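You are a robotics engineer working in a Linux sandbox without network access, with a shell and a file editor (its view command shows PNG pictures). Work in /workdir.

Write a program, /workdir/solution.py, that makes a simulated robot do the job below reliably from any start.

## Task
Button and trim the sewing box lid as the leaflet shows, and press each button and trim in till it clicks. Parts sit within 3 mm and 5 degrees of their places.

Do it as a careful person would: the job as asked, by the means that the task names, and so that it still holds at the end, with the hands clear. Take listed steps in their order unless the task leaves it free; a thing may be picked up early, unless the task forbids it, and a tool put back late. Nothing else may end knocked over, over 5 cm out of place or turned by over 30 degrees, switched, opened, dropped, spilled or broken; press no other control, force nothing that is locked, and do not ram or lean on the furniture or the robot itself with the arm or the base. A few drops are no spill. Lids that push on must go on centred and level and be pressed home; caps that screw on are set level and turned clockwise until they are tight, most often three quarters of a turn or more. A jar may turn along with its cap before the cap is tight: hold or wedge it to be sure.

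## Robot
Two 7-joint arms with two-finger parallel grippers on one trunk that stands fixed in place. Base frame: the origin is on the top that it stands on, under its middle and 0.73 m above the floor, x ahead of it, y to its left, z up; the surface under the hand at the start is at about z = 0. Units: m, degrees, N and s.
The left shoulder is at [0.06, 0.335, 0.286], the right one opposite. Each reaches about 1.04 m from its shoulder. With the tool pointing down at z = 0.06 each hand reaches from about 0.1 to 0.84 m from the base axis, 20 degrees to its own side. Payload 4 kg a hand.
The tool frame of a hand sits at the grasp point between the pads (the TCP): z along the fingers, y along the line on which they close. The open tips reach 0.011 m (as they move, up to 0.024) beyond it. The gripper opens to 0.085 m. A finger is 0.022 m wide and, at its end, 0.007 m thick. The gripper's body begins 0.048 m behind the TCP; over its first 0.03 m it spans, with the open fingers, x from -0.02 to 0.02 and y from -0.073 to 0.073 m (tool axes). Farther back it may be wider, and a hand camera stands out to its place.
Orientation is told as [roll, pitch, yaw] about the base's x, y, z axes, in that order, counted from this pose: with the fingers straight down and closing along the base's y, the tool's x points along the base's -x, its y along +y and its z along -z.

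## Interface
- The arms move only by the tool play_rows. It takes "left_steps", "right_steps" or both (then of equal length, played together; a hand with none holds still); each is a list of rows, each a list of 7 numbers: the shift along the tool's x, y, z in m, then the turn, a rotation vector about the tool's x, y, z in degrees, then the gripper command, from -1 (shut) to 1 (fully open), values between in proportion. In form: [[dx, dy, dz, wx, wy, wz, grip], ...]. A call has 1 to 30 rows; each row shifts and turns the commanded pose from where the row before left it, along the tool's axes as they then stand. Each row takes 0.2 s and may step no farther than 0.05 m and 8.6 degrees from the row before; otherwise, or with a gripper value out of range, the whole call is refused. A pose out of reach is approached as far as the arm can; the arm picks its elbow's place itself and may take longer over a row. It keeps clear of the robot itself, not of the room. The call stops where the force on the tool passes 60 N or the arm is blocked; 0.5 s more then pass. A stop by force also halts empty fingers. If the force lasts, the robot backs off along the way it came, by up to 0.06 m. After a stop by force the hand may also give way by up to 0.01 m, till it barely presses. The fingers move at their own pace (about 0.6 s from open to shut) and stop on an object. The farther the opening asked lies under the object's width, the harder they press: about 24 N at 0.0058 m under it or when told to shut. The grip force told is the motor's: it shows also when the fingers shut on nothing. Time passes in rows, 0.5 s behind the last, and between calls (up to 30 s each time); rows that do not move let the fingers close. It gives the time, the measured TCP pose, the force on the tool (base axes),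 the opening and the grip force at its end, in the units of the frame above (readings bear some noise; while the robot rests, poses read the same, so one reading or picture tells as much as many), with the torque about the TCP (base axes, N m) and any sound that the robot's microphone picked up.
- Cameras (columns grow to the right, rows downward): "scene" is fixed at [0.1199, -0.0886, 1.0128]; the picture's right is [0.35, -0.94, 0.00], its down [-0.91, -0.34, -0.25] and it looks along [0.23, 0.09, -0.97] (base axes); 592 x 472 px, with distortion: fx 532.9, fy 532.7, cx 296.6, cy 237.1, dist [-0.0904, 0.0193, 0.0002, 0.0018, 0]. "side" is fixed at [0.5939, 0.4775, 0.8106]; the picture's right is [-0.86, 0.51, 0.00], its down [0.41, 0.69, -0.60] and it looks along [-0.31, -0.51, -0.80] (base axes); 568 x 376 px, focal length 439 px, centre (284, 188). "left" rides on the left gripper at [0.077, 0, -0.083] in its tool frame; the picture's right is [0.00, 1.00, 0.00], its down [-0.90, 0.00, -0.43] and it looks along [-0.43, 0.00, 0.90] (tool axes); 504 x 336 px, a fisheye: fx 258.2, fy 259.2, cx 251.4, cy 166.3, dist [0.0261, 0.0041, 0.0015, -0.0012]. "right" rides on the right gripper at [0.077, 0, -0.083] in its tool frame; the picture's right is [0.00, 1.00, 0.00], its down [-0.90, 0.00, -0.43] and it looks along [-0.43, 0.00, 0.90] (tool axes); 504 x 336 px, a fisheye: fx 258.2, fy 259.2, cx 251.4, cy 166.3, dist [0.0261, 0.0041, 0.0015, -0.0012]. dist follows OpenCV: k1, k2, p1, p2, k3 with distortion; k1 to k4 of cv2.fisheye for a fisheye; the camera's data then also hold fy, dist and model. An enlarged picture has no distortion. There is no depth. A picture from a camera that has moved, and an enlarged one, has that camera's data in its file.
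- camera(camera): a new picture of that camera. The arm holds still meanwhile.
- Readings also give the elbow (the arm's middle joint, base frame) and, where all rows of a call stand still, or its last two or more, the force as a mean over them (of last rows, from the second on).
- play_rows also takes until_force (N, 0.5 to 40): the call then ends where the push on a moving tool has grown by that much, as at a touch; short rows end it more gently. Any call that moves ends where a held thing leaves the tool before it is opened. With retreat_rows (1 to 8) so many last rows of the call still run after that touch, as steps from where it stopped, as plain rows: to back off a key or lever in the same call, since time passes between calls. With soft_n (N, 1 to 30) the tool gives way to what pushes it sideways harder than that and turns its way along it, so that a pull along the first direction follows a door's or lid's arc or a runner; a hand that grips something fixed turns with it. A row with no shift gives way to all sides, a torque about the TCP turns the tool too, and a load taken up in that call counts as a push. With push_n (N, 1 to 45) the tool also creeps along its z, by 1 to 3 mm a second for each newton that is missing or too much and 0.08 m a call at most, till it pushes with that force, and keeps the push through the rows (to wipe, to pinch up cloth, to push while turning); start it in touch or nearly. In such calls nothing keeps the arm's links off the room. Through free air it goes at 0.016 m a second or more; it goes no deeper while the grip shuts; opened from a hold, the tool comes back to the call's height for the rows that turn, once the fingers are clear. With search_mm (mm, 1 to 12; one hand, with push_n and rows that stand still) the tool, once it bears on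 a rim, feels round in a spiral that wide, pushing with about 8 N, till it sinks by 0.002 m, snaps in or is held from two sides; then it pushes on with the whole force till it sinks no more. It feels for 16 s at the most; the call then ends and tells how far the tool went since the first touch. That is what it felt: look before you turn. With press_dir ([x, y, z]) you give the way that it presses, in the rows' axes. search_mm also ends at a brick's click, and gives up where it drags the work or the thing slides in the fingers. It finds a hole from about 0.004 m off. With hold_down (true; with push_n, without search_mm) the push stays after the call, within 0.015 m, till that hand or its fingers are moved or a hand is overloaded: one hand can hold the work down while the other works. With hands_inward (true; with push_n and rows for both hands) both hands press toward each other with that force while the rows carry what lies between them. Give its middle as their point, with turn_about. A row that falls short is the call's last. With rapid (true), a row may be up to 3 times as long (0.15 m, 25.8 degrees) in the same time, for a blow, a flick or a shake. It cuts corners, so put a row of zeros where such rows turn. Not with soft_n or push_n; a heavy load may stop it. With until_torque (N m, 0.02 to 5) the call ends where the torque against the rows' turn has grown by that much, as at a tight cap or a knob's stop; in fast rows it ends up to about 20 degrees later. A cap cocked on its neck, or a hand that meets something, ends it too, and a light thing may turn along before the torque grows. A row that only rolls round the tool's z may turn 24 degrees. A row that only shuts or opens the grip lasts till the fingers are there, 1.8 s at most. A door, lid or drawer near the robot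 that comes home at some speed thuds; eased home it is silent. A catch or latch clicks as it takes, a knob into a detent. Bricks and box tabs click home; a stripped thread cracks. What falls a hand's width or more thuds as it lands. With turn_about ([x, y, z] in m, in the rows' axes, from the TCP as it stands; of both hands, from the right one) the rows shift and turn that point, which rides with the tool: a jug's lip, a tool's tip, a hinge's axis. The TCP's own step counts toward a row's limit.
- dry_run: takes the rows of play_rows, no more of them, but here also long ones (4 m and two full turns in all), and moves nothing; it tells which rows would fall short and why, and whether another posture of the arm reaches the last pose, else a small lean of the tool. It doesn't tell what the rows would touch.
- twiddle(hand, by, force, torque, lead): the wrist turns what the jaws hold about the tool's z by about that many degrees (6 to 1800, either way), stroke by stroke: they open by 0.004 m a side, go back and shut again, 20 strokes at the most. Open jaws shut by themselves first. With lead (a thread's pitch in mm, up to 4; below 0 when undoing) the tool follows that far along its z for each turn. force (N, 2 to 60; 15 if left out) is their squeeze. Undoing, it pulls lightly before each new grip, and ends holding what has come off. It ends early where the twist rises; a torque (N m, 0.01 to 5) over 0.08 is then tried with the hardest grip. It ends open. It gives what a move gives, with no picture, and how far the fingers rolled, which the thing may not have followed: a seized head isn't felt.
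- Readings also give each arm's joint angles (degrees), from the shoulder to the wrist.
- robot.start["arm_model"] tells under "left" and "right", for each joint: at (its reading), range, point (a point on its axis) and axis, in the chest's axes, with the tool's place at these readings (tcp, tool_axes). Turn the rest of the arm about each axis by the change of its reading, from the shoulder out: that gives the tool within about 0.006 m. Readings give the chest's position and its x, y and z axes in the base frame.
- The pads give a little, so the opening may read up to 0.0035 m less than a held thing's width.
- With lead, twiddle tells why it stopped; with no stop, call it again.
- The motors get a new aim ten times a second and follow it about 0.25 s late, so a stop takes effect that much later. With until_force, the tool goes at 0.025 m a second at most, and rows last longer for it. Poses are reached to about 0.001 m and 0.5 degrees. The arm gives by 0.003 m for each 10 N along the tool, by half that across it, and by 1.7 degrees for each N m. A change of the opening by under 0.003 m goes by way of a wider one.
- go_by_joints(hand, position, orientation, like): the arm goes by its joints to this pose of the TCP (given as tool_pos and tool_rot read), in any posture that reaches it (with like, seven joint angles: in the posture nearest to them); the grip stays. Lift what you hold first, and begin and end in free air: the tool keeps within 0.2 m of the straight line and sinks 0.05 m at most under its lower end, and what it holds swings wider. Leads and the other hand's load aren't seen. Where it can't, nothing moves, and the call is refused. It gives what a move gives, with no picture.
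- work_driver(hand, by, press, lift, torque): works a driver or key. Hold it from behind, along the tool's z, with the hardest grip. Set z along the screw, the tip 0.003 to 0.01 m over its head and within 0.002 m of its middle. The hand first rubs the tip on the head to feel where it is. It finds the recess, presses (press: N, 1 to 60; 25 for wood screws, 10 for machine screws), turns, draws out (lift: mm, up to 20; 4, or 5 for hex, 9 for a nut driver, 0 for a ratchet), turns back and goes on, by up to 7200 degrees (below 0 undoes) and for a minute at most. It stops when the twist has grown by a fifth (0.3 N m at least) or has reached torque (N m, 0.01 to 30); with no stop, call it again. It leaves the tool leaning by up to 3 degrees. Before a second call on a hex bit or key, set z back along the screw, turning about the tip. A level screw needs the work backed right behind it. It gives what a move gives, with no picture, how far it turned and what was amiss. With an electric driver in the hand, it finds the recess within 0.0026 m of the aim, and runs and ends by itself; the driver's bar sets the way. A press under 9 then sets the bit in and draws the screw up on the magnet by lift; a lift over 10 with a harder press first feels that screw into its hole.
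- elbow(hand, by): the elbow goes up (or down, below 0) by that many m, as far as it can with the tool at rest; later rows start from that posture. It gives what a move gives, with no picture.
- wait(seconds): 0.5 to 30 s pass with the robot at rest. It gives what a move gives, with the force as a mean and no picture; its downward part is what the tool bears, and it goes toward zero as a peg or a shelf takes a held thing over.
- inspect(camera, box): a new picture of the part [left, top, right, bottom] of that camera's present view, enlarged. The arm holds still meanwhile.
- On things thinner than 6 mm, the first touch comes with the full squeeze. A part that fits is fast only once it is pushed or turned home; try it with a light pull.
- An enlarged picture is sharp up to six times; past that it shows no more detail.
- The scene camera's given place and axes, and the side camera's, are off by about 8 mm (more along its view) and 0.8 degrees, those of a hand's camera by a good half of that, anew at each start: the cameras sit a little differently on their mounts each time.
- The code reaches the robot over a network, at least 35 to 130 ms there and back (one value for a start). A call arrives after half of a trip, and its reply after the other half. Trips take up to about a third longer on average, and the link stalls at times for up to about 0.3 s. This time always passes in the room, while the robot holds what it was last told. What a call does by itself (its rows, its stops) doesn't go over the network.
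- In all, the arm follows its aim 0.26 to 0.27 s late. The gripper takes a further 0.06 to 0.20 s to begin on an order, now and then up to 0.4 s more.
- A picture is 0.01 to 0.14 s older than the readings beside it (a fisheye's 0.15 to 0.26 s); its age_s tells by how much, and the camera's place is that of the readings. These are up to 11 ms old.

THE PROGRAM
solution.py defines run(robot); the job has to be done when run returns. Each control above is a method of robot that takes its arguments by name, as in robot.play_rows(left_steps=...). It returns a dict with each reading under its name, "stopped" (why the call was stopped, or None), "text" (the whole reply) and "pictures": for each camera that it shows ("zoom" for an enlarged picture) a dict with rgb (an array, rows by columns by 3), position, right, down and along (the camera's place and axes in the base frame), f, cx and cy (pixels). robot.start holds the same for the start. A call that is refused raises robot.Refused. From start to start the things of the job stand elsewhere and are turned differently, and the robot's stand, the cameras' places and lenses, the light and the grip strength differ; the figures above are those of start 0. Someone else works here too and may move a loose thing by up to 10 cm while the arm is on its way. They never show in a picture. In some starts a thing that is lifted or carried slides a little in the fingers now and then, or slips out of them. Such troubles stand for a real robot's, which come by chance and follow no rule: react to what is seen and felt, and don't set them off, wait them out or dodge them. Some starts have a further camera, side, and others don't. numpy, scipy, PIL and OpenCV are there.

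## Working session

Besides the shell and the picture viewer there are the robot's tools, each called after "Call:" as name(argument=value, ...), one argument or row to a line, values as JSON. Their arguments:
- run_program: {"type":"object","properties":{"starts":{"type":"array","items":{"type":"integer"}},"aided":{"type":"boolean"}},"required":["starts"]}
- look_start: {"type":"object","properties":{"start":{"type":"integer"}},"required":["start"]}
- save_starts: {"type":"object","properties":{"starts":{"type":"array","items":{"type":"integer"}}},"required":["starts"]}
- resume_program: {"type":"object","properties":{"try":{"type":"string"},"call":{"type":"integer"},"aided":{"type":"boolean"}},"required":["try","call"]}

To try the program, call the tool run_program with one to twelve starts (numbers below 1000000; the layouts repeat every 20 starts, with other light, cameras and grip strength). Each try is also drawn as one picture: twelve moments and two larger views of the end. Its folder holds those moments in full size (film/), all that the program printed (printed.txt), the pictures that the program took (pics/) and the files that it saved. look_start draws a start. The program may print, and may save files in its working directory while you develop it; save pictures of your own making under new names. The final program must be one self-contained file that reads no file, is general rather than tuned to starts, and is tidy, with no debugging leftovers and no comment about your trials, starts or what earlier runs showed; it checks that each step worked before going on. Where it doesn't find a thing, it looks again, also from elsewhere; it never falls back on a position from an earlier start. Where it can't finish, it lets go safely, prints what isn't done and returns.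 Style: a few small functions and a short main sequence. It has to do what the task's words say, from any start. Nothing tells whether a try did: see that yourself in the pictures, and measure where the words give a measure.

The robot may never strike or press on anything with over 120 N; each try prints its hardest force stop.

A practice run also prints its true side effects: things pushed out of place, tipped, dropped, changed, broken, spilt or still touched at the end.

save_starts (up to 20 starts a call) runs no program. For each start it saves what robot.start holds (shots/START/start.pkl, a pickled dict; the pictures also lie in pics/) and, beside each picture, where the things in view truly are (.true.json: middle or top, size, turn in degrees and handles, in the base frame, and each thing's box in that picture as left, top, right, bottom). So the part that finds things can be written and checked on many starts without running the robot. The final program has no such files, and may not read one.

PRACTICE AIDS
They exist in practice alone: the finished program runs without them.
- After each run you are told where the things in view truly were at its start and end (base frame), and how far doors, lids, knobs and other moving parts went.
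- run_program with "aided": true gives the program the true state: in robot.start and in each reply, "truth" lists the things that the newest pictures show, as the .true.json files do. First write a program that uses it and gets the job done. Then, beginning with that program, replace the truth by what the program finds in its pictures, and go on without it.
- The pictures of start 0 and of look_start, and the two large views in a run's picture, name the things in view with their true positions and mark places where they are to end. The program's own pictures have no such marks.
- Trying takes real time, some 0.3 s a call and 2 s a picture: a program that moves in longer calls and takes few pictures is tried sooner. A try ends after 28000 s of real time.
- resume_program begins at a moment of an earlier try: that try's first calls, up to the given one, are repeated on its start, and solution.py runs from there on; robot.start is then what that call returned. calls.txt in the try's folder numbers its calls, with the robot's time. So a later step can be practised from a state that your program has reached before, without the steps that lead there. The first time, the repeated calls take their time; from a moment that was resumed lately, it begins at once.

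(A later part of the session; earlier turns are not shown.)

View /workdir/dev/a.png

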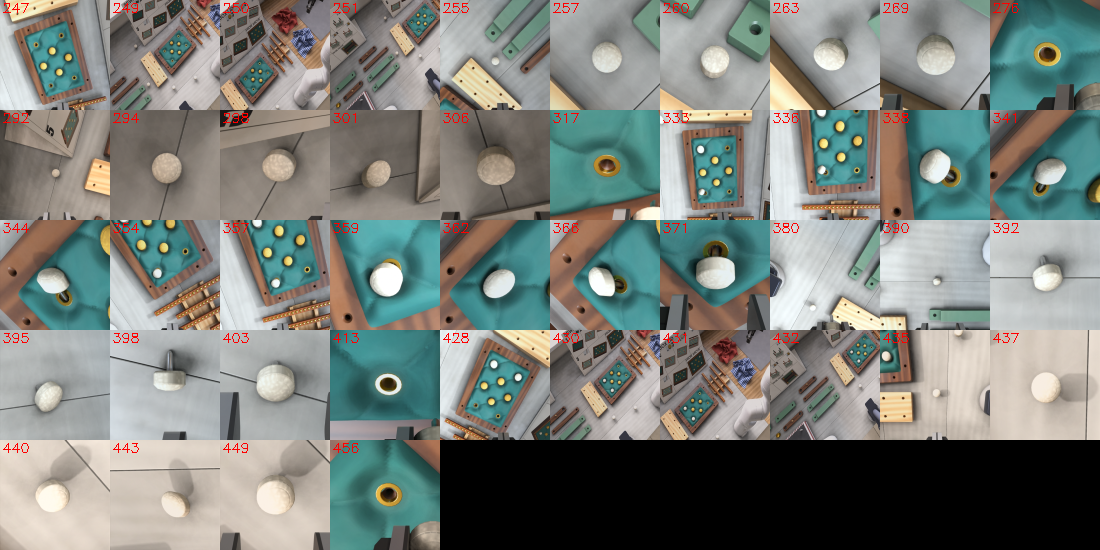

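Call:
run_program(
  starts=[110,111,112,113,114,115,116,117,118,119],
)

```text
start 110: the program ran to its end; ended at 1014 s after 545 calls; force stops 0; side effects: none; picture: runs/024_start110/film.png
truly, at the start (base frame, m): tufted sewing box lid middle [0.363, -0.179, 0.019], turned -88.0 degrees; cream covered button middle [0.408, -0.031, 0.01], turned 0.0 degrees; yellow covered button middle [0.226, 0.031, 0.014], turned 145.0 degrees; cream covered button middle [0.223, -0.151, 0.014], turned 65.0 degrees; cream covered button middle [0.488, -0.055, 0.014], turned 0.0 degrees; yellow covered button middle [0.161, 0.063, 0.014], turned 175.0 degrees; cream covered button middle [0.546, 0.094, 0.014], turned -18.0 degrees; yellow covered button middle [0.158, -0.048, 0.014], turned -69.0 degrees; yellow covered button middle [0.153, -0.095, 0.014], turned 130.0 degrees; long nailhead trim middle [0.356, -0.345, 0.017], turned 0.0 degrees; long nailhead trim middle [0.356, -0.425, 0.017], turned 0.0 degrees; short nailhead trim middle [0.356, -0.385, 0.017], turned -90.0 degrees; short nailhead trim middle [0.265, -0.482, 0.013], turned 111.0 degrees; tufted lid leaflet middle [0.622, -0.202, 0.133], turned -90.0 degrees; red remnant middle [0.506, -0.609, 0.013], its own corners [[0.442, -0.546, 0.001], [0.416, -0.666, 0.003], [0.566, -0.694, 0.001], [0.598, -0.536, 0.009]], 39% lying open; blue remnant middle [0.31, -0.61, 0.013], its own corners [[0.208, -0.528, 0.005], [0.234, -0.691, 0.001], [0.364, -0.701, 0.001], [0.371, -0.531, 0.001]], 38% lying open
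truly, at the end (base frame, m): tufted sewing box lid middle [0.363, -0.179, 0.019], turned -88.0 degrees; cream covered button middle [0.403, -0.107, 0.028], turned -74.0 degrees; yellow covered button middle [0.362, -0.144, 0.028], turned 144.0 degrees; cream covered button middle [0.407, -0.247, 0.028], turned 69.0 degrees; cream covered button middle [0.319, -0.11, 0.028], turned 2.0 degrees; yellow covered button middle [0.321, -0.18, 0.028], turned 92.0 degrees; cream covered button middle [0.323, -0.25, 0.028], turned -19.0 degrees; yellow covered button middle [0.364, -0.214, 0.028], turned -75.0 degrees; yellow covered button middle [0.405, -0.177, 0.028], turned 138.0 degrees; long nailhead trim middle [0.446, -0.176, 0.027], turned 92.0 degrees; long nailhead trim middle [0.28, -0.181, 0.027], turned 92.0 degrees; short nailhead trim middle [0.366, -0.297, 0.027], turned -89.0 degrees; short nailhead trim middle [0.359, -0.061, 0.027], turned -88.0 degrees; brass toe cup middle [0.331, 0.579, 0.009], turned -90.0 degrees; blue remnant middle [0.31, -0.61, 0.013], its own corners [[0.208, -0.528, 0.005], [0.234, -0.691, 0.001], [0.364, -0.701, 0.001], [0.371, -0.531, 0.001]], 38% lying open; brass toe cup middle [0.331, 0.636, 0.009], turned -90.0 degrees
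All buttons and trims are pressed home.

start 111: the program ran to its end; ended at 1479 s after 916 calls; force stops 0; side effects: none; picture: runs/024_start111/film.png
truly, at the start (base frame, m): tufted sewing box lid middle [0.356, -0.175, 0.019], turned -90.0 degrees; cream covered button middle [0.131, -0.006, 0.014], turned -60.0 degrees; yellow covered button middle [0.49, -0.001, 0.014], turned 113.0 degrees; cream covered button middle [0.215, -0.039, 0.014], turned 33.0 degrees; cream covered button middle [0.393, 0.174, 0.014], turned -40.0 degrees; yellow covered button middle [0.181, -0.084, 0.014], turned 106.0 degrees; cream covered button middle [0.492, -0.099, 0.014], turned 111.0 degrees; yellow covered button middle [0.578, 0.118, 0.014], turned -135.0 degrees; yellow covered button middle [0.214, -0.201, 0.014], turned 30.0 degrees; long nailhead trim middle [0.351, -0.339, 0.017], turned 4.0 degrees; long nailhead trim middle [0.356, -0.419, 0.017], turned 4.0 degrees; short nailhead trim middle [0.353, -0.379, 0.017], turned -86.0 degrees; short nailhead trim middle [0.358, -0.459, 0.017], turned -86.0 degrees; tufted lid leaflet middle [0.621, -0.166, 0.133], turned -91.0 degrees; trim rest middle [0.355, -0.399, 0.008], turned -86.0 degrees; red remnant middle [0.506, -0.609, 0.013], its own corners [[0.442, -0.546, 0.001], [0.417, -0.666, 0.003], [0.566, -0.694, 0.001], [0.598, -0.535, 0.009]], 39% lying open
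truly, at the end (base frame, m): tufted sewing box lid middle [0.356, -0.175, 0.019], turned -90.0 degrees; cream covered button middle [0.131, -0.006, 0.014], turned -60.0 degrees; yellow covered button middle [0.356, -0.14, 0.028], turned 109.0 degrees; cream covered button middle [0.215, -0.039, 0.014], turned 33.0 degrees; cream covered button middle [0.393, 0.174, 0.014], turned -40.0 degrees; yellow covered button middle [0.314, -0.175, 0.028], turned 107.0 degrees; cream covered button middle [0.492, -0.099, 0.014], turned 111.0 degrees; yellow covered button middle [0.554, 0.053, 0.014], turned 15.0 degrees; yellow covered button middle [0.356, -0.21, 0.028], turned 32.0 degrees; long nailhead trim middle [0.351, -0.339, 0.017], turned 4.0 degrees; long nailhead trim middle [0.356, -0.419, 0.017], turned 4.0 degrees; short nailhead trim middle [0.353, -0.379, 0.017], turned -86.0 degrees; short nailhead trim middle [0.358, -0.459, 0.017], turned -86.0 degrees; brass toe cup middle [0.331, 0.579, 0.009], turned -90.0 degrees; blue remnant middle [0.31, -0.61, 0.013], its own corners [[0.208, -0.528, 0.005], [0.234, -0.69, 0.001], [0.364, -0.7, 0.001], [0.371, -0.531, 0.001]], 38% lying open; side stretcher middle [0.331, 0.465, 0.012], turned -90.0 degrees
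Looking again: the yellow button slipped out of the fingers.
Looking again: there is no yellow button at that place.
Looking again: what lies there is no loose yellow button.
Looking again: there is no yellow button at that place.
Looking again: what lies there is no loose yellow button.
Looking again: what lies there is no loose yellow button.
Looking again: what lies there is no loose yellow button.
Looking again: there is no yellow button at that place.
Looking again: what lies there is no loose yellow button.
Looking again: what lies there is no loose yellow button.
Looking again: what lies there is no loose yellow button.
Looking again: what lies there is no loose yellow button.
Looking again: what lies there is no loose yellow button.
Looking again: what lies there is no loose yellow button.
Looking again: what lies there is no loose yellow button.
Looking again: what lies there is no loose yellow button.
Looking again: what lies there is no loose yellow button.
Looking again: what lies there is no loose yellow button.
Looking again: what lies there is no loose yellow button.
Looking again: what lies there is no loose yellow button.
Looking again: what lies there is no loose yellow button.
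Looking again: what lies there is no loose yellow button.
Looking again: what lies there is no loose yellow button.
Looking again: what lies there is no loose yellow button.
Looking again: there is no yellow button at that place.
Stopped: no further yellow button could be fitted.
Not done: yellow button, cream button, cream button, cream button, cream button, long trim, long trim, short trim, short trim.

start 112: the program ran to its end; ended at 1018 s after 560 calls; force stops 0; side effects: none; picture: runs/024_start112/film.png
truly, at the start (base frame, m): tufted sewing box lid middle [0.356, -0.175, 0.019], turned -90.0 degrees; cream covered button middle [0.099, -0.067, 0.014], turned 84.0 degrees; yellow covered button middle [0.105, 0.052, 0.014], turned 60.0 degrees; cream covered button middle [0.49, -0.062, 0.014], turned -36.0 degrees; cream covered button middle [0.207, -0.005, 0.014], turned 167.0 degrees; yellow covered button middle [0.503, 0.12, 0.014], turned -101.0 degrees; cream covered button middle [0.202, -0.057, 0.014], turned -123.0 degrees; yellow covered button middle [0.529, 0.071, 0.014], turned -25.0 degrees; yellow covered button middle [0.299, -0.031, 0.014], turned 48.0 degrees; long nailhead trim middle [0.324, -0.35, 0.017], turned 2.0 degrees; long nailhead trim middle [0.327, -0.43, 0.017], turned 2.0 degrees; short nailhead trim middle [0.333, -0.39, 0.017], turned -97.0 degrees; short nailhead trim middle [0.238, -0.486, 0.013], turned 105.0 degrees; red remnant middle [0.506, -0.609, 0.013], its own corners [[0.442, -0.546, 0.001], [0.417, -0.666, 0.003], [0.566, -0.694, 0.001], [0.598, -0.535, 0.009]], 39% lying open; blue remnant middle [0.31, -0.61, 0.013], its own corners [[0.208, -0.528, 0.005], [0.234,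 -0.69, 0.001], [0.364, -0.7, 0.001], [0.371, -0.531, 0.001]], 38% lying open; trim rest middle [0.326, -0.41, 0.008], turned -88.0 degrees
truly, at the end (base frame, m): tufted sewing box lid middle [0.356, -0.175, 0.019], turned -90.0 degrees; cream covered button middle [0.398, -0.105, 0.028], turned 90.0 degrees; yellow covered button middle [0.356, -0.14, 0.028], turned -26.0 degrees; cream covered button middle [0.314, -0.105, 0.028], turned -29.0 degrees; cream covered button middle [0.398, -0.245, 0.028], turned 167.0 degrees; yellow covered button middle [0.356, -0.21, 0.028], turned -107.0 degrees; cream covered button middle [0.314, -0.245, 0.028], turned -122.0 degrees; yellow covered button middle [0.314, -0.175, 0.028], turned -32.0 degrees; yellow covered button middle [0.398, -0.175, 0.028], turned 39.0 degrees; long nailhead trim middle [0.439, -0.175, 0.028], turned 90.0 degrees; long nailhead trim middle [0.273, -0.175, 0.027], turned 90.0 degrees; short nailhead trim middle [0.356, -0.293, 0.027], turned -90.0 degrees; short nailhead trim middle [0.356, -0.057, 0.027], turned -91.0 degrees; brass toe cup middle [0.331, 0.579, 0.009], turned -90.0 degrees; blue remnant middle [0.31, -0.61, 0.013], its own corners [[0.208, -0.528, 0.005], [0.234, -0.69, 0.001], [0.364, -0.7, 0.001], [0.371, -0.531, 0.001]], 38% lying open; brass toe cup middle [0.331, 0.636, 0.009], turned -90.0 degrees
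All buttons and trims are pressed home.

start 113: the program ran to its end; ended at 1180 s after 664 calls; force stops 0; side effects: none; picture: runs/024_start113/film.png
truly, at the start (base frame, m): tufted sewing box lid middle [0.355, -0.074, 0.019], turned -89.0 degrees; cream covered button middle [0.484, -0.154, 0.014], turned 42.0 degrees; yellow covered button middle [0.124, 0.059, 0.014], turned -72.0 degrees; cream covered button middle [0.138, 0.005, 0.014], turned -150.0 degrees; cream covered button middle [0.491, -0.011, 0.014], turned -103.0 degrees; yellow covered button middle [0.215, -0.059, 0.014], turned -155.0 degrees; cream covered button middle [0.441, 0.223, 0.014], turned -45.0 degrees; yellow covered button middle [0.185, 0.147, 0.014], turned -124.0 degrees; yellow covered button middle [0.386, 0.261, 0.013], turned 29.0 degrees; long nailhead trim middle [0.379, -0.249, 0.017], turned 1.0 degrees; long nailhead trim middle [0.38, -0.329, 0.017], turned 1.0 degrees; short nailhead trim middle [0.38, -0.289, 0.017], turned -89.0 degrees; short nailhead trim middle [0.381, -0.369, 0.017], turned -89.0 degrees; trim rest middle [0.38, -0.309, 0.008], turned -89.0 degrees; button block middle [0.356, 0.135, 0.01], turned -90.0 degrees; tufted lid leaflet middle [0.627, -0.093, 0.133], turned -89.0 degrees
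truly, at the end (base frame, m): tufted sewing box lid middle [0.355, -0.075, 0.019], turned -89.0 degrees; cream covered button middle [0.398, -0.144, 0.028], turned 41.0 degrees; yellow covered button middle [0.354, -0.04, 0.028], turned -75.0 degrees; cream covered button middle [0.312, -0.005, 0.028], turned -149.0 degrees; cream covered button middle [0.396, -0.004, 0.028], turned -101.0 degrees; yellow covered button middle [0.313, -0.075, 0.028], turned -156.0 degrees; cream covered button middle [0.314, -0.145, 0.028], turned -45.0 degrees; yellow covered button middle [0.397, -0.074, 0.028], turned -135.0 degrees; yellow covered button middle [0.355, -0.11, 0.028], turned 60.0 degrees; long nailhead trim middle [0.272, -0.076, 0.027], turned 91.0 degrees; long nailhead trim middle [0.438, -0.073, 0.027], turned 91.0 degrees; short nailhead trim middle [0.356, -0.193, 0.027], turned -89.0 degrees; short nailhead trim middle [0.353, 0.043, 0.027], turned -89.0 degrees; blue remnant middle [0.31, -0.51, 0.013], its own corners [[0.208, -0.428, 0.005], [0.234, -0.59, 0.001], [0.364, -0.6, 0.001], [0.371, -0.431, 0.001]], 38% lying open; side stretcher middle [0.331, 0.565, 0.012], turned -90.0 degrees; short footstool rail middle [0.406, 0.58, 0.01], turned -90.0 degrees
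Looking again: there is no short trim at that place.
All buttons and trims are pressed home.

start 114: the program ran to its end; ended at 1128 s after 603 calls; force stops 0; side effects: none; picture: runs/024_start114/film.png
truly, at the start (base frame, m): tufted sewing box lid middle [0.356, -0.075, 0.019], turned -90.0 degrees; cream covered button middle [0.11, -0.06, 0.014], turned 165.0 degrees; yellow covered button middle [0.431, 0.243, 0.014], turned 40.0 degrees; cream covered button middle [0.221, -0.12, 0.014], turned 126.0 degrees; cream covered button middle [0.486, 0.014, 0.014], turned 92.0 degrees; yellow covered button middle [0.495, 0.067, 0.014], turned -18.0 degrees; cream covered button middle [0.187, -0.028, 0.014], turned -32.0 degrees; yellow covered button middle [0.197, 0.198, 0.014], turned 141.0 degrees; yellow covered button middle [0.383, 0.21, 0.014], turned 32.0 degrees; long nailhead trim middle [0.373, -0.242, 0.017], turned -2.0 degrees; long nailhead trim middle [0.371, -0.322, 0.017], turned -2.0 degrees; short nailhead trim middle [0.372, -0.282, 0.017], turned -92.0 degrees; short nailhead trim middle [0.359, -0.415, 0.01], turned 96.0 degrees; tufted lid leaflet middle [0.625, -0.09, 0.133], turned -90.0 degrees; blue remnant middle [0.31, -0.51, 0.013], its own corners [[0.209, -0.426, 0.004], [0.234, -0.59, 0.001], [0.364, -0.6, 0.001], [0.371, -0.431, 0.001]], 38% lying open; red remnant middle [0.506, -0.509, 0.013], its own corners [[0.442, -0.446, 0.001], [0.417, -0.566, 0.003], [0.566, -0.594, 0.001], [0.598, -0.435, 0.009]], 39% lying open
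truly, at the end (base frame, m): tufted sewing box lid middle [0.356, -0.075, 0.019], turned -90.0 degrees; cream covered button middle [0.398, -0.145, 0.028], turned 165.0 degrees; yellow covered button middle [0.398, -0.075, 0.028], turned 46.0 degrees; cream covered button middle [0.398, -0.005, 0.028], turned 13.0 degrees; cream covered button middle [0.314, -0.005, 0.028], turned 89.0 degrees; yellow covered button middle [0.356, -0.11, 0.028], turned -14.0 degrees; cream covered button middle [0.314, -0.145, 0.028], turned -33.0 degrees; yellow covered button middle [0.356, -0.04, 0.028], turned 135.0 degrees; yellow covered button middle [0.314, -0.075, 0.028], turned 29.0 degrees; long nailhead trim middle [0.439, -0.075, 0.027], turned 90.0 degrees; long nailhead trim middle [0.273, -0.075, 0.027], turned 90.0 degrees; short nailhead trim middle [0.356, 0.043, 0.027], turned -90.0 degrees; short nailhead trim middle [0.356, -0.193, 0.027], turned 90.0 degrees; blue remnant middle [0.31, -0.51, 0.013], its own corners [[0.208, -0.426, 0.004], [0.234, -0.59, 0.001], [0.364, -0.6, 0.001], [0.371, -0.431, 0.001]], 38% lying open; side stretcher middle [0.331, 0.565, 0.012], turned -90.0 degrees; short footstool rail middle [0.406, 0.58, 0.01], turned -90.0 degrees
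Looking again: the cream button slipped out of the fingers.
Looking again: there is no cream button at that place.
All buttons and trims are pressed home.

start 115: the program ran to its end; ended at 1390 s after 794 calls; force stops 14, the hardest at 60 N; side effects: none; picture: runs/024_start115/film.png
truly, at the start (base frame, m): tufted sewing box lid middle [0.356, -0.075, 0.019], turned -90.0 degrees; cream covered button middle [0.433, 0.25, 0.014], turned 43.0 degrees; yellow covered button middle [0.488, -0.054, 0.014], turned 56.0 degrees; cream covered button middle [0.496, -0.103, 0.014], turned -75.0 degrees; cream covered button middle [0.127, -0.028, 0.014], turned -3.0 degrees; yellow covered button middle [0.62, 0.117, 0.014], turned -162.0 degrees; cream covered button middle [0.507, 0.181, 0.014], turned 46.0 degrees; yellow covered button middle [0.128, 0.108, 0.014], turned 157.0 degrees; yellow covered button middle [0.485, 0.009, 0.014], turned -24.0 degrees; long nailhead trim middle [0.373, -0.252, 0.017], turned 0.0 degrees; long nailhead trim middle [0.374, -0.332, 0.017], turned 0.0 degrees; short nailhead trim middle [0.374, -0.292, 0.017], turned -90.0 degrees; short nailhead trim middle [0.374, -0.372, 0.017], turned -90.0 degrees; button block middle [0.356, 0.135, 0.01], turned -90.0 degrees; trim rest middle [0.374, -0.312, 0.008], turned -90.0 degrees; tufted lid leaflet middle [0.631, -0.138, 0.133], turned -90.0 degrees
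truly, at the end (base frame, m): tufted sewing box lid middle [0.356, -0.075, 0.019], turned -90.0 degrees; cream covered button middle [0.433, 0.25, 0.014], turned 43.0 degrees; yellow covered button middle [0.398, -0.075, 0.028], turned 54.0 degrees; cream covered button middle [0.496, -0.103, 0.014], turned -75.0 degrees; cream covered button middle [0.127, -0.028, 0.014], turned -3.0 degrees; yellow covered button middle [0.688, 0.128, 0.008], turned -161.0 degrees; cream covered button middle [0.507, 0.181, 0.014], turned 46.0 degrees; yellow covered button middle [0.356, -0.04, 0.028], turned 148.0 degrees; yellow covered button middle [0.314, -0.075, 0.028], turned -27.0 degrees; long nailhead trim middle [0.373, -0.252, 0.017], turned 0.0 degrees; long nailhead trim middle [0.374, -0.332, 0.017], turned 0.0 degrees; short nailhead trim middle [0.374, -0.292, 0.017], turned -90.0 degrees; short nailhead trim middle [0.374, -0.372, 0.017], turned -90.0 degrees; blue remnant middle [0.31, -0.51, 0.013], its own corners [[0.208, -0.428, 0.005], [0.234, -0.591, 0.001], [0.364, -0.601, 0.001], [0.371, -0.431, 0.001]], 38% lying open; side stretcher middle [0.331, 0.565, 0.012], turned -90.0 degrees; short footstool rail middle [0.406, 0.58, 0.01], turned -90.0 degrees
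Looking again: the fingers did not get the yellow button.
Looking again: the fingers met something on their way to the yellow button.
Looking again: the yellow button cannot be reached.
Looking again: the yellow button cannot be reached.
Looking again: the fingers met something on their way to the yellow button.
Looking again: the fingers met something on their way to the yellow button.
Looking again: the fingers met something on their way to the yellow button.
Looking again: the yellow button cannot be reached.
Looking again: there is no yellow button at that place.
Looking again: the fingers met something on their way to the yellow button.
Looking again: the fingers met something on their way to the yellow button.
Looking again: the yellow button cannot be reached.
Looking again: there is no yellow button at that place.
Looking again: the fingers met something on their way to the yellow button.
Looking again: the fingers met something on their way to the yellow button.
Looking again: the fingers met something on their way to the yellow button.
Looking again: the yellow button cannot be reached.
Looking again: the fingers met something on their way to the yellow button.
Looking again: the yellow button cannot be reached.
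Looking again: the fingers met something on their way to the yellow button.
Looking again: the fingers met something on their way to the yellow button.
Looking again: the yellow button cannot be reached.
Looking again: there is no yellow button at that place.
Looking again: the fingers met something on their way to the yellow button.
Looking again: the fingers met something on their way to the yellow button.
Stopped: no further yellow button could be fitted.
Not done: yellow button, cream button, cream button, cream button, cream button, long trim, long trim, short trim, short trim.

start 116: the program ran to its end; ended at 1016 s after 544 calls; force stops 0; side effects: none; picture: runs/024_start116/film.png
truly, at the start (base frame, m): tufted sewing box lid middle [0.35, -0.058, 0.019], turned -91.0 degrees; cream covered button middle [0.505, 0.16, 0.014], turned 137.0 degrees; yellow covered button middle [0.162, 0.156, 0.014], turned 102.0 degrees; cream covered button middle [0.363, 0.202, 0.014], turned -98.0 degrees; cream covered button middle [0.495, 0.09, 0.014], turned -86.0 degrees; yellow covered button middle [0.505, 0.289, 0.014], turned -20.0 degrees; cream covered button middle [0.156, -0.049, 0.014], turned -48.0 degrees; yellow covered button middle [0.209, 0.076, 0.014], turned 102.0 degrees; yellow covered button middle [0.424, 0.216, 0.014], turned -88.0 degrees; long nailhead trim middle [0.376, -0.237, 0.017], turned 7.0 degrees; long nailhead trim middle [0.386, -0.317, 0.017], turned 7.0 degrees; short nailhead trim middle [0.381, -0.277, 0.017], turned -83.0 degrees; short nailhead trim middle [0.419, -0.409, 0.01], turned -99.0 degrees; tufted lid leaflet middle [0.628, -0.1, 0.133], turned -91.0 degrees; trim rest middle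 [0.384, -0.297, 0.008], turned -83.0 degrees; button block middle [0.356, 0.135, 0.01], turned -90.0 degrees
truly, at the end (base frame, m): tufted sewing box lid middle [0.35, -0.059, 0.019], turned -91.0 degrees; cream covered button middle [0.394, 0.01, 0.028], turned 135.0 degrees; yellow covered button middle [0.392, -0.06, 0.028], turned 105.0 degrees; cream covered button middle [0.39, -0.13, 0.028], turned -95.0 degrees; cream covered button middle [0.31, 0.012, 0.028], turned -85.0 degrees; yellow covered button middle [0.349, -0.094, 0.028], turned -125.0 degrees; cream covered button middle [0.306, -0.127, 0.028], turned -47.0 degrees; yellow covered button middle [0.351, -0.024, 0.028], turned 104.0 degrees; yellow covered button middle [0.308, -0.058, 0.028], turned -89.0 degrees; long nailhead trim middle [0.267, -0.056, 0.027], turned 88.0 degrees; long nailhead trim middle [0.433, -0.061, 0.027], turned 89.0 degrees; short nailhead trim middle [0.353, 0.059, 0.027], turned -91.0 degrees; short nailhead trim middle [0.347, -0.176, 0.027], turned -91.0 degrees; blue remnant middle [0.31, -0.51, 0.013], its own corners [[0.208, -0.428, 0.005], [0.234, -0.59, 0.001], [0.364, -0.6, 0.001], [0.371, -0.431, 0.001]], 38% lying open; side stretcher middle [0.331, 0.565, 0.012], turned -90.0 degrees; short footstool rail middle [0.406, 0.58, 0.01], turned -90.0 degrees
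All buttons and trims are pressed home.

start 117: the program ran to its end; ended at 1093 s after 580 calls; force stops 0; side effects: none; picture: runs/024_start117/film.png
truly, at the start (base frame, m): tufted sewing box lid middle [0.357, -0.071, 0.019], turned -86.0 degrees; cream covered button middle [0.461, 0.257, 0.014], turned 106.0 degrees; yellow covered button middle [0.49, 0.045, 0.014], turned 2.0 degrees; cream covered button middle [0.273, 0.204, 0.014], turned 29.0 degrees; cream covered button middle [0.49, -0.005, 0.014], turned 4.0 degrees; yellow covered button middle [0.2, -0.141, 0.014], turned 24.0 degrees; cream covered button middle [0.104, 0.008, 0.014], turned -53.0 degrees; yellow covered button middle [0.177, 0.178, 0.014], turned 116.0 degrees; yellow covered button middle [0.507, 0.187, 0.014], turned -26.0 degrees; long nailhead trim middle [0.375, -0.241, 0.017], turned -3.0 degrees; long nailhead trim middle [0.371, -0.32, 0.017], turned -3.0 degrees; short nailhead trim middle [0.373, -0.28, 0.017], turned -93.0 degrees; short nailhead trim middle [0.37, -0.36, 0.017], turned -93.0 degrees; tufted lid leaflet middle [0.616, -0.103, 0.133], turned -91.0 degrees; red remnant middle [0.506, -0.509, 0.013], its own corners [[0.442, -0.446, 0.001], [0.417, -0.566, 0.003], [0.566, -0.594, 0.001], [0.598, -0.435, 0.009]], 39% lying open; button block middle [0.356, 0.135, 0.01], turned -90.0 degrees
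truly, at the end (base frame, m): tufted sewing box lid middle [0.357, -0.072, 0.019], turned -86.0 degrees; cream covered button middle [0.32, -0.144, 0.028], turned 19.0 degrees; yellow covered button middle [0.36, -0.106, 0.028], turned 7.0 degrees; cream covered button middle [0.394, 0.001, 0.028], turned 32.0 degrees; cream covered button middle [0.404, -0.139, 0.028], turned 9.0 degrees; yellow covered button middle [0.315, -0.074, 0.028], turned 26.0 degrees; cream covered button middle [0.311, -0.005, 0.028], turned -46.0 degrees; yellow covered button middle [0.355, -0.037, 0.028], turned 117.0 degrees; yellow covered button middle [0.399, -0.069, 0.028], turned 80.0 degrees; long nailhead trim middle [0.44, -0.066, 0.027], turned 94.0 degrees; long nailhead trim middle [0.274, -0.077, 0.027], turned 94.0 degrees; short nailhead trim middle [0.365, -0.189, 0.027], turned -86.0 degrees; short nailhead trim middle [0.349, 0.046, 0.027], turned -86.0 degrees; blue remnant middle [0.31, -0.51, 0.013], its own corners [[0.208, -0.428, 0.005], [0.234, -0.59, 0.001], [0.364, -0.6, 0.001], [0.371, -0.431, 0.001]], 38% lying open; side stretcher middle [0.331, 0.565, 0.012], turned -90.0 degrees; short footstool rail middle [0.406, 0.58, 0.01], turned -90.0 degrees
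Looking again: the fingers did not get the yellow button.
All buttons and trims are pressed home.

start 118: the program ran to its end; ended at 1566 s after 919 calls; force stops 0; side effects: none; picture: runs/024_start118/film.png
truly, at the start (base frame, m): tufted sewing box lid middle [0.354, -0.175, 0.019], turned -92.0 degrees; cream covered button middle [0.155, -0.114, 0.014], turned 173.0 degrees; yellow covered button middle [0.517, 0.107, 0.014], turned 103.0 degrees; cream covered button middle [0.4, 0.105, 0.014], turned 174.0 degrees; cream covered button middle [0.48, -0.161, 0.014], turned 3.0 degrees; yellow covered button middle [0.364, 0.161, 0.014], turned 70.0 degrees; cream covered button middle [0.486, -0.116, 0.014], turned -46.0 degrees; yellow covered button middle [0.343, 0.096, 0.014], turned 178.0 degrees; yellow covered button middle [0.202, 0.005, 0.014], turned -15.0 degrees; long nailhead trim middle [0.356, -0.345, 0.017], turned 0.0 degrees; long nailhead trim middle [0.356, -0.425, 0.017], turned 0.0 degrees; short nailhead trim middle [0.356, -0.385, 0.017], turned -90.0 degrees; short nailhead trim middle [0.356, -0.465, 0.017], turned -90.0 degrees; tufted lid leaflet middle [0.621, -0.207, 0.133], turned -92.0 degrees; red remnant middle [0.506, -0.609, 0.013], its own corners [[0.442, -0.546, 0.001], [0.416, -0.666, 0.003], [0.566, -0.694, 0.001], [0.598, -0.536, 0.009]], 39% lying open; trim rest middle [0.356, -0.405, 0.008], turned -90.0 degrees
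truly, at the end (base frame, m): tufted sewing box lid middle [0.354, -0.175, 0.019], turned -92.0 degrees; cream covered button middle [0.31, -0.244, 0.028], turned 166.0 degrees; yellow covered button middle [0.312, -0.174, 0.028], turned 103.0 degrees; cream covered button middle [0.394, -0.246, 0.028], turned 177.0 degrees; cream covered button middle [0.314, -0.104, 0.028], turned -2.0 degrees; yellow covered button middle [0.396, -0.176, 0.028], turned 66.0 degrees; cream covered button middle [0.398, -0.106, 0.028], turned -49.0 degrees; yellow covered button middle [0.353, -0.21, 0.028], turned 175.0 degrees; yellow covered button middle [0.355, -0.14, 0.028], turned -16.0 degrees; long nailhead trim middle [0.437, -0.177, 0.027], turned 88.0 degrees; long nailhead trim middle [0.271, -0.172, 0.027], turned 88.0 degrees; short nailhead trim middle [0.356, -0.384, 0.017], turned -92.0 degrees; short nailhead trim middle [0.362, -0.405, 0.017], turned -90.0 degrees; blue remnant middle [0.31, -0.61, 0.013], its own corners [[0.208, -0.528, 0.005], [0.234, -0.691, 0.001], [0.364, -0.701, 0.001], [0.371, -0.531, 0.001]], 38% lying open; side stretcher middle [0.331, 0.465, 0.012], turned -90.0 degrees; short footstool rail middle [0.406, 0.48, 0.01], turned -90.0 degrees
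Looking again: the short trim slipped out of the fingers.
Looking again: there is no short trim at that place.
Looking again: there is no short trim at that place.
Looking again: there is no short trim at that place.
Looking again: there is no short trim at that place.
Looking again: there is no short trim at that place.
Looking again: there is no short trim at that place.
Looking again: there is no short trim at that place.
Looking again: there is no short trim at that place.
Looking again: there is no short trim at that place.
Looking again: there is no short trim at that place.
Looking again: there is no short trim at that place.
Looking again: there is no short trim at that place.
Looking again: there is no short trim at that place.
Looking again: there is no short trim at that place.
Looking again: there is no short trim at that place.
Looking again: there is no short trim at that place.
Looking again: there is no short trim at that place.
Looking again: there is no short trim at that place.
Looking again: there is no short trim at that place.
Looking again: there is no short trim at that place.
Looking again: there is no short trim at that place.
Looking again: there is no short trim at that place.
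Looking again: there is no short trim at that place.
Looking again: there is no short trim at that place.
Stopped: no further short trim could be fitted.
Not done: short trim, short trim.

start 119: the program ran to its end; ended at 957 s after 527 calls; force stops 0; side effects: none; picture: runs/024_start119/film.png
truly, at the start (base frame, m): tufted sewing box lid middle [0.356, -0.175, 0.019], turned -90.0 degrees; cream covered button middle [0.469, 0.173, 0.014], turned 144.0 degrees; yellow covered button middle [0.21, -0.11, 0.014], turned -52.0 degrees; cream covered button middle [0.16, 0.034, 0.008], turned 121.0 degrees; cream covered button middle [0.435, 0.119, 0.014], turned -20.0 degrees; yellow covered button middle [0.204, -0.183, 0.014], turned 8.0 degrees; cream covered button middle [0.479, -0.166, 0.014], turned -56.0 degrees; yellow covered button middle [0.102, -0.056, 0.014], turned -152.0 degrees; yellow covered button middle [0.48, -0.025, 0.014], turned 121.0 degrees; long nailhead trim middle [0.334, -0.343, 0.017], turned 5.0 degrees; long nailhead trim middle [0.341, -0.423, 0.017], turned 5.0 degrees; short nailhead trim middle [0.338, -0.383, 0.017], turned -85.0 degrees; short nailhead trim middle [0.344, -0.463, 0.017], turned -85.0 degrees; button block middle [0.336, 0.034, 0.01], turned -97.0 degrees; red remnant middle [0.506, -0.609, 0.013], its own corners [[0.442, -0.546, 0.001], [0.417, -0.666, 0.003], [0.566, -0.694, 0.001], [0.598, -0.535, 0.009]], 39% lying open; blue remnant middle [0.31, -0.61, 0.013], its own corners [[0.208, -0.528, 0.005], [0.234, -0.69, 0.001], [0.364, -0.7, 0.001], [0.371, -0.531, 0.001]], 38% lying open
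truly, at the end (base frame, m): tufted sewing box lid middle [0.356, -0.175, 0.019], turned -90.0 degrees; cream covered button middle [0.314, -0.105, 0.028], turned 142.0 degrees; yellow covered button middle [0.314, -0.175, 0.028], turned -55.0 degrees; cream covered button middle [0.398, -0.245, 0.028], turned 73.0 degrees; cream covered button middle [0.314, -0.245, 0.028], turned -14.0 degrees; yellow covered button middle [0.398, -0.175, 0.028], turned 4.0 degrees; cream covered button middle [0.398, -0.105, 0.028], turned -59.0 degrees; yellow covered button middle [0.356, -0.21, 0.028], turned -59.0 degrees; yellow covered button middle [0.356, -0.14, 0.028], turned 120.0 degrees; long nailhead trim middle [0.439, -0.175, 0.027], turned 90.0 degrees; long nailhead trim middle [0.273, -0.175, 0.027], turned 90.0 degrees; short nailhead trim middle [0.356, -0.293, 0.027], turned -90.0 degrees; short nailhead trim middle [0.356, -0.057, 0.027], turned -90.0 degrees; brass toe cup middle [0.331, 0.579, 0.009], turned -90.0 degrees; blue remnant middle [0.31, -0.61, 0.013], its own corners [[0.208, -0.528, 0.005], [0.234, -0.69, 0.001], [0.364, -0.7, 0.001], [0.371, -0.531, 0.001]], 38% lying open; brass toe cup middle [0.331, 0.636, 0.009], turned -90.0 degrees
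All buttons and trims are pressed home.
```

```bash
cd /workdir; ls; wc -l src/*.py; ls dev
```

```text
__pycache__
dev
pics
runs
shots
solution.py
src
start0
  135 src/a_geometry.py
   70 src/b_parts.py
  115 src/c_picture.py
   62 src/d_lid.py
  145 src/e_find.py
  213 src/f_arm.py
  216 src/g_bench.py
  352 src/h_handle.py
   57 src/m_main.py
 1365 total
_res.py
a.png
b.png
ba.py
build.sh
cal.pkl
cases
cases.py
data.py
drop.py
e1.py
e2.py
e3.py
e4.py
e5.py
ed.py
env.py
final_023.py
lib0.py
m0.png
m12.png
m16.png
m4.png
m8.png
meas.py
mock.py
mont.py
montage.py
obs.pkl
odd.py
pm.py
rec.py
res.py
src_019
t_cal.py
t_cal2.py
t_case.py
t_drag.py
t_fit.py
t_grasp.py
t_marg.py
t_sight.py
t_slide.py
t_wide.py
trc.sh
truth.py
v1.py
v2.py
v3.py
v4.py
v_case.py
wide.pkl
wide.py
wide_f.pkl
x_grip.py
```

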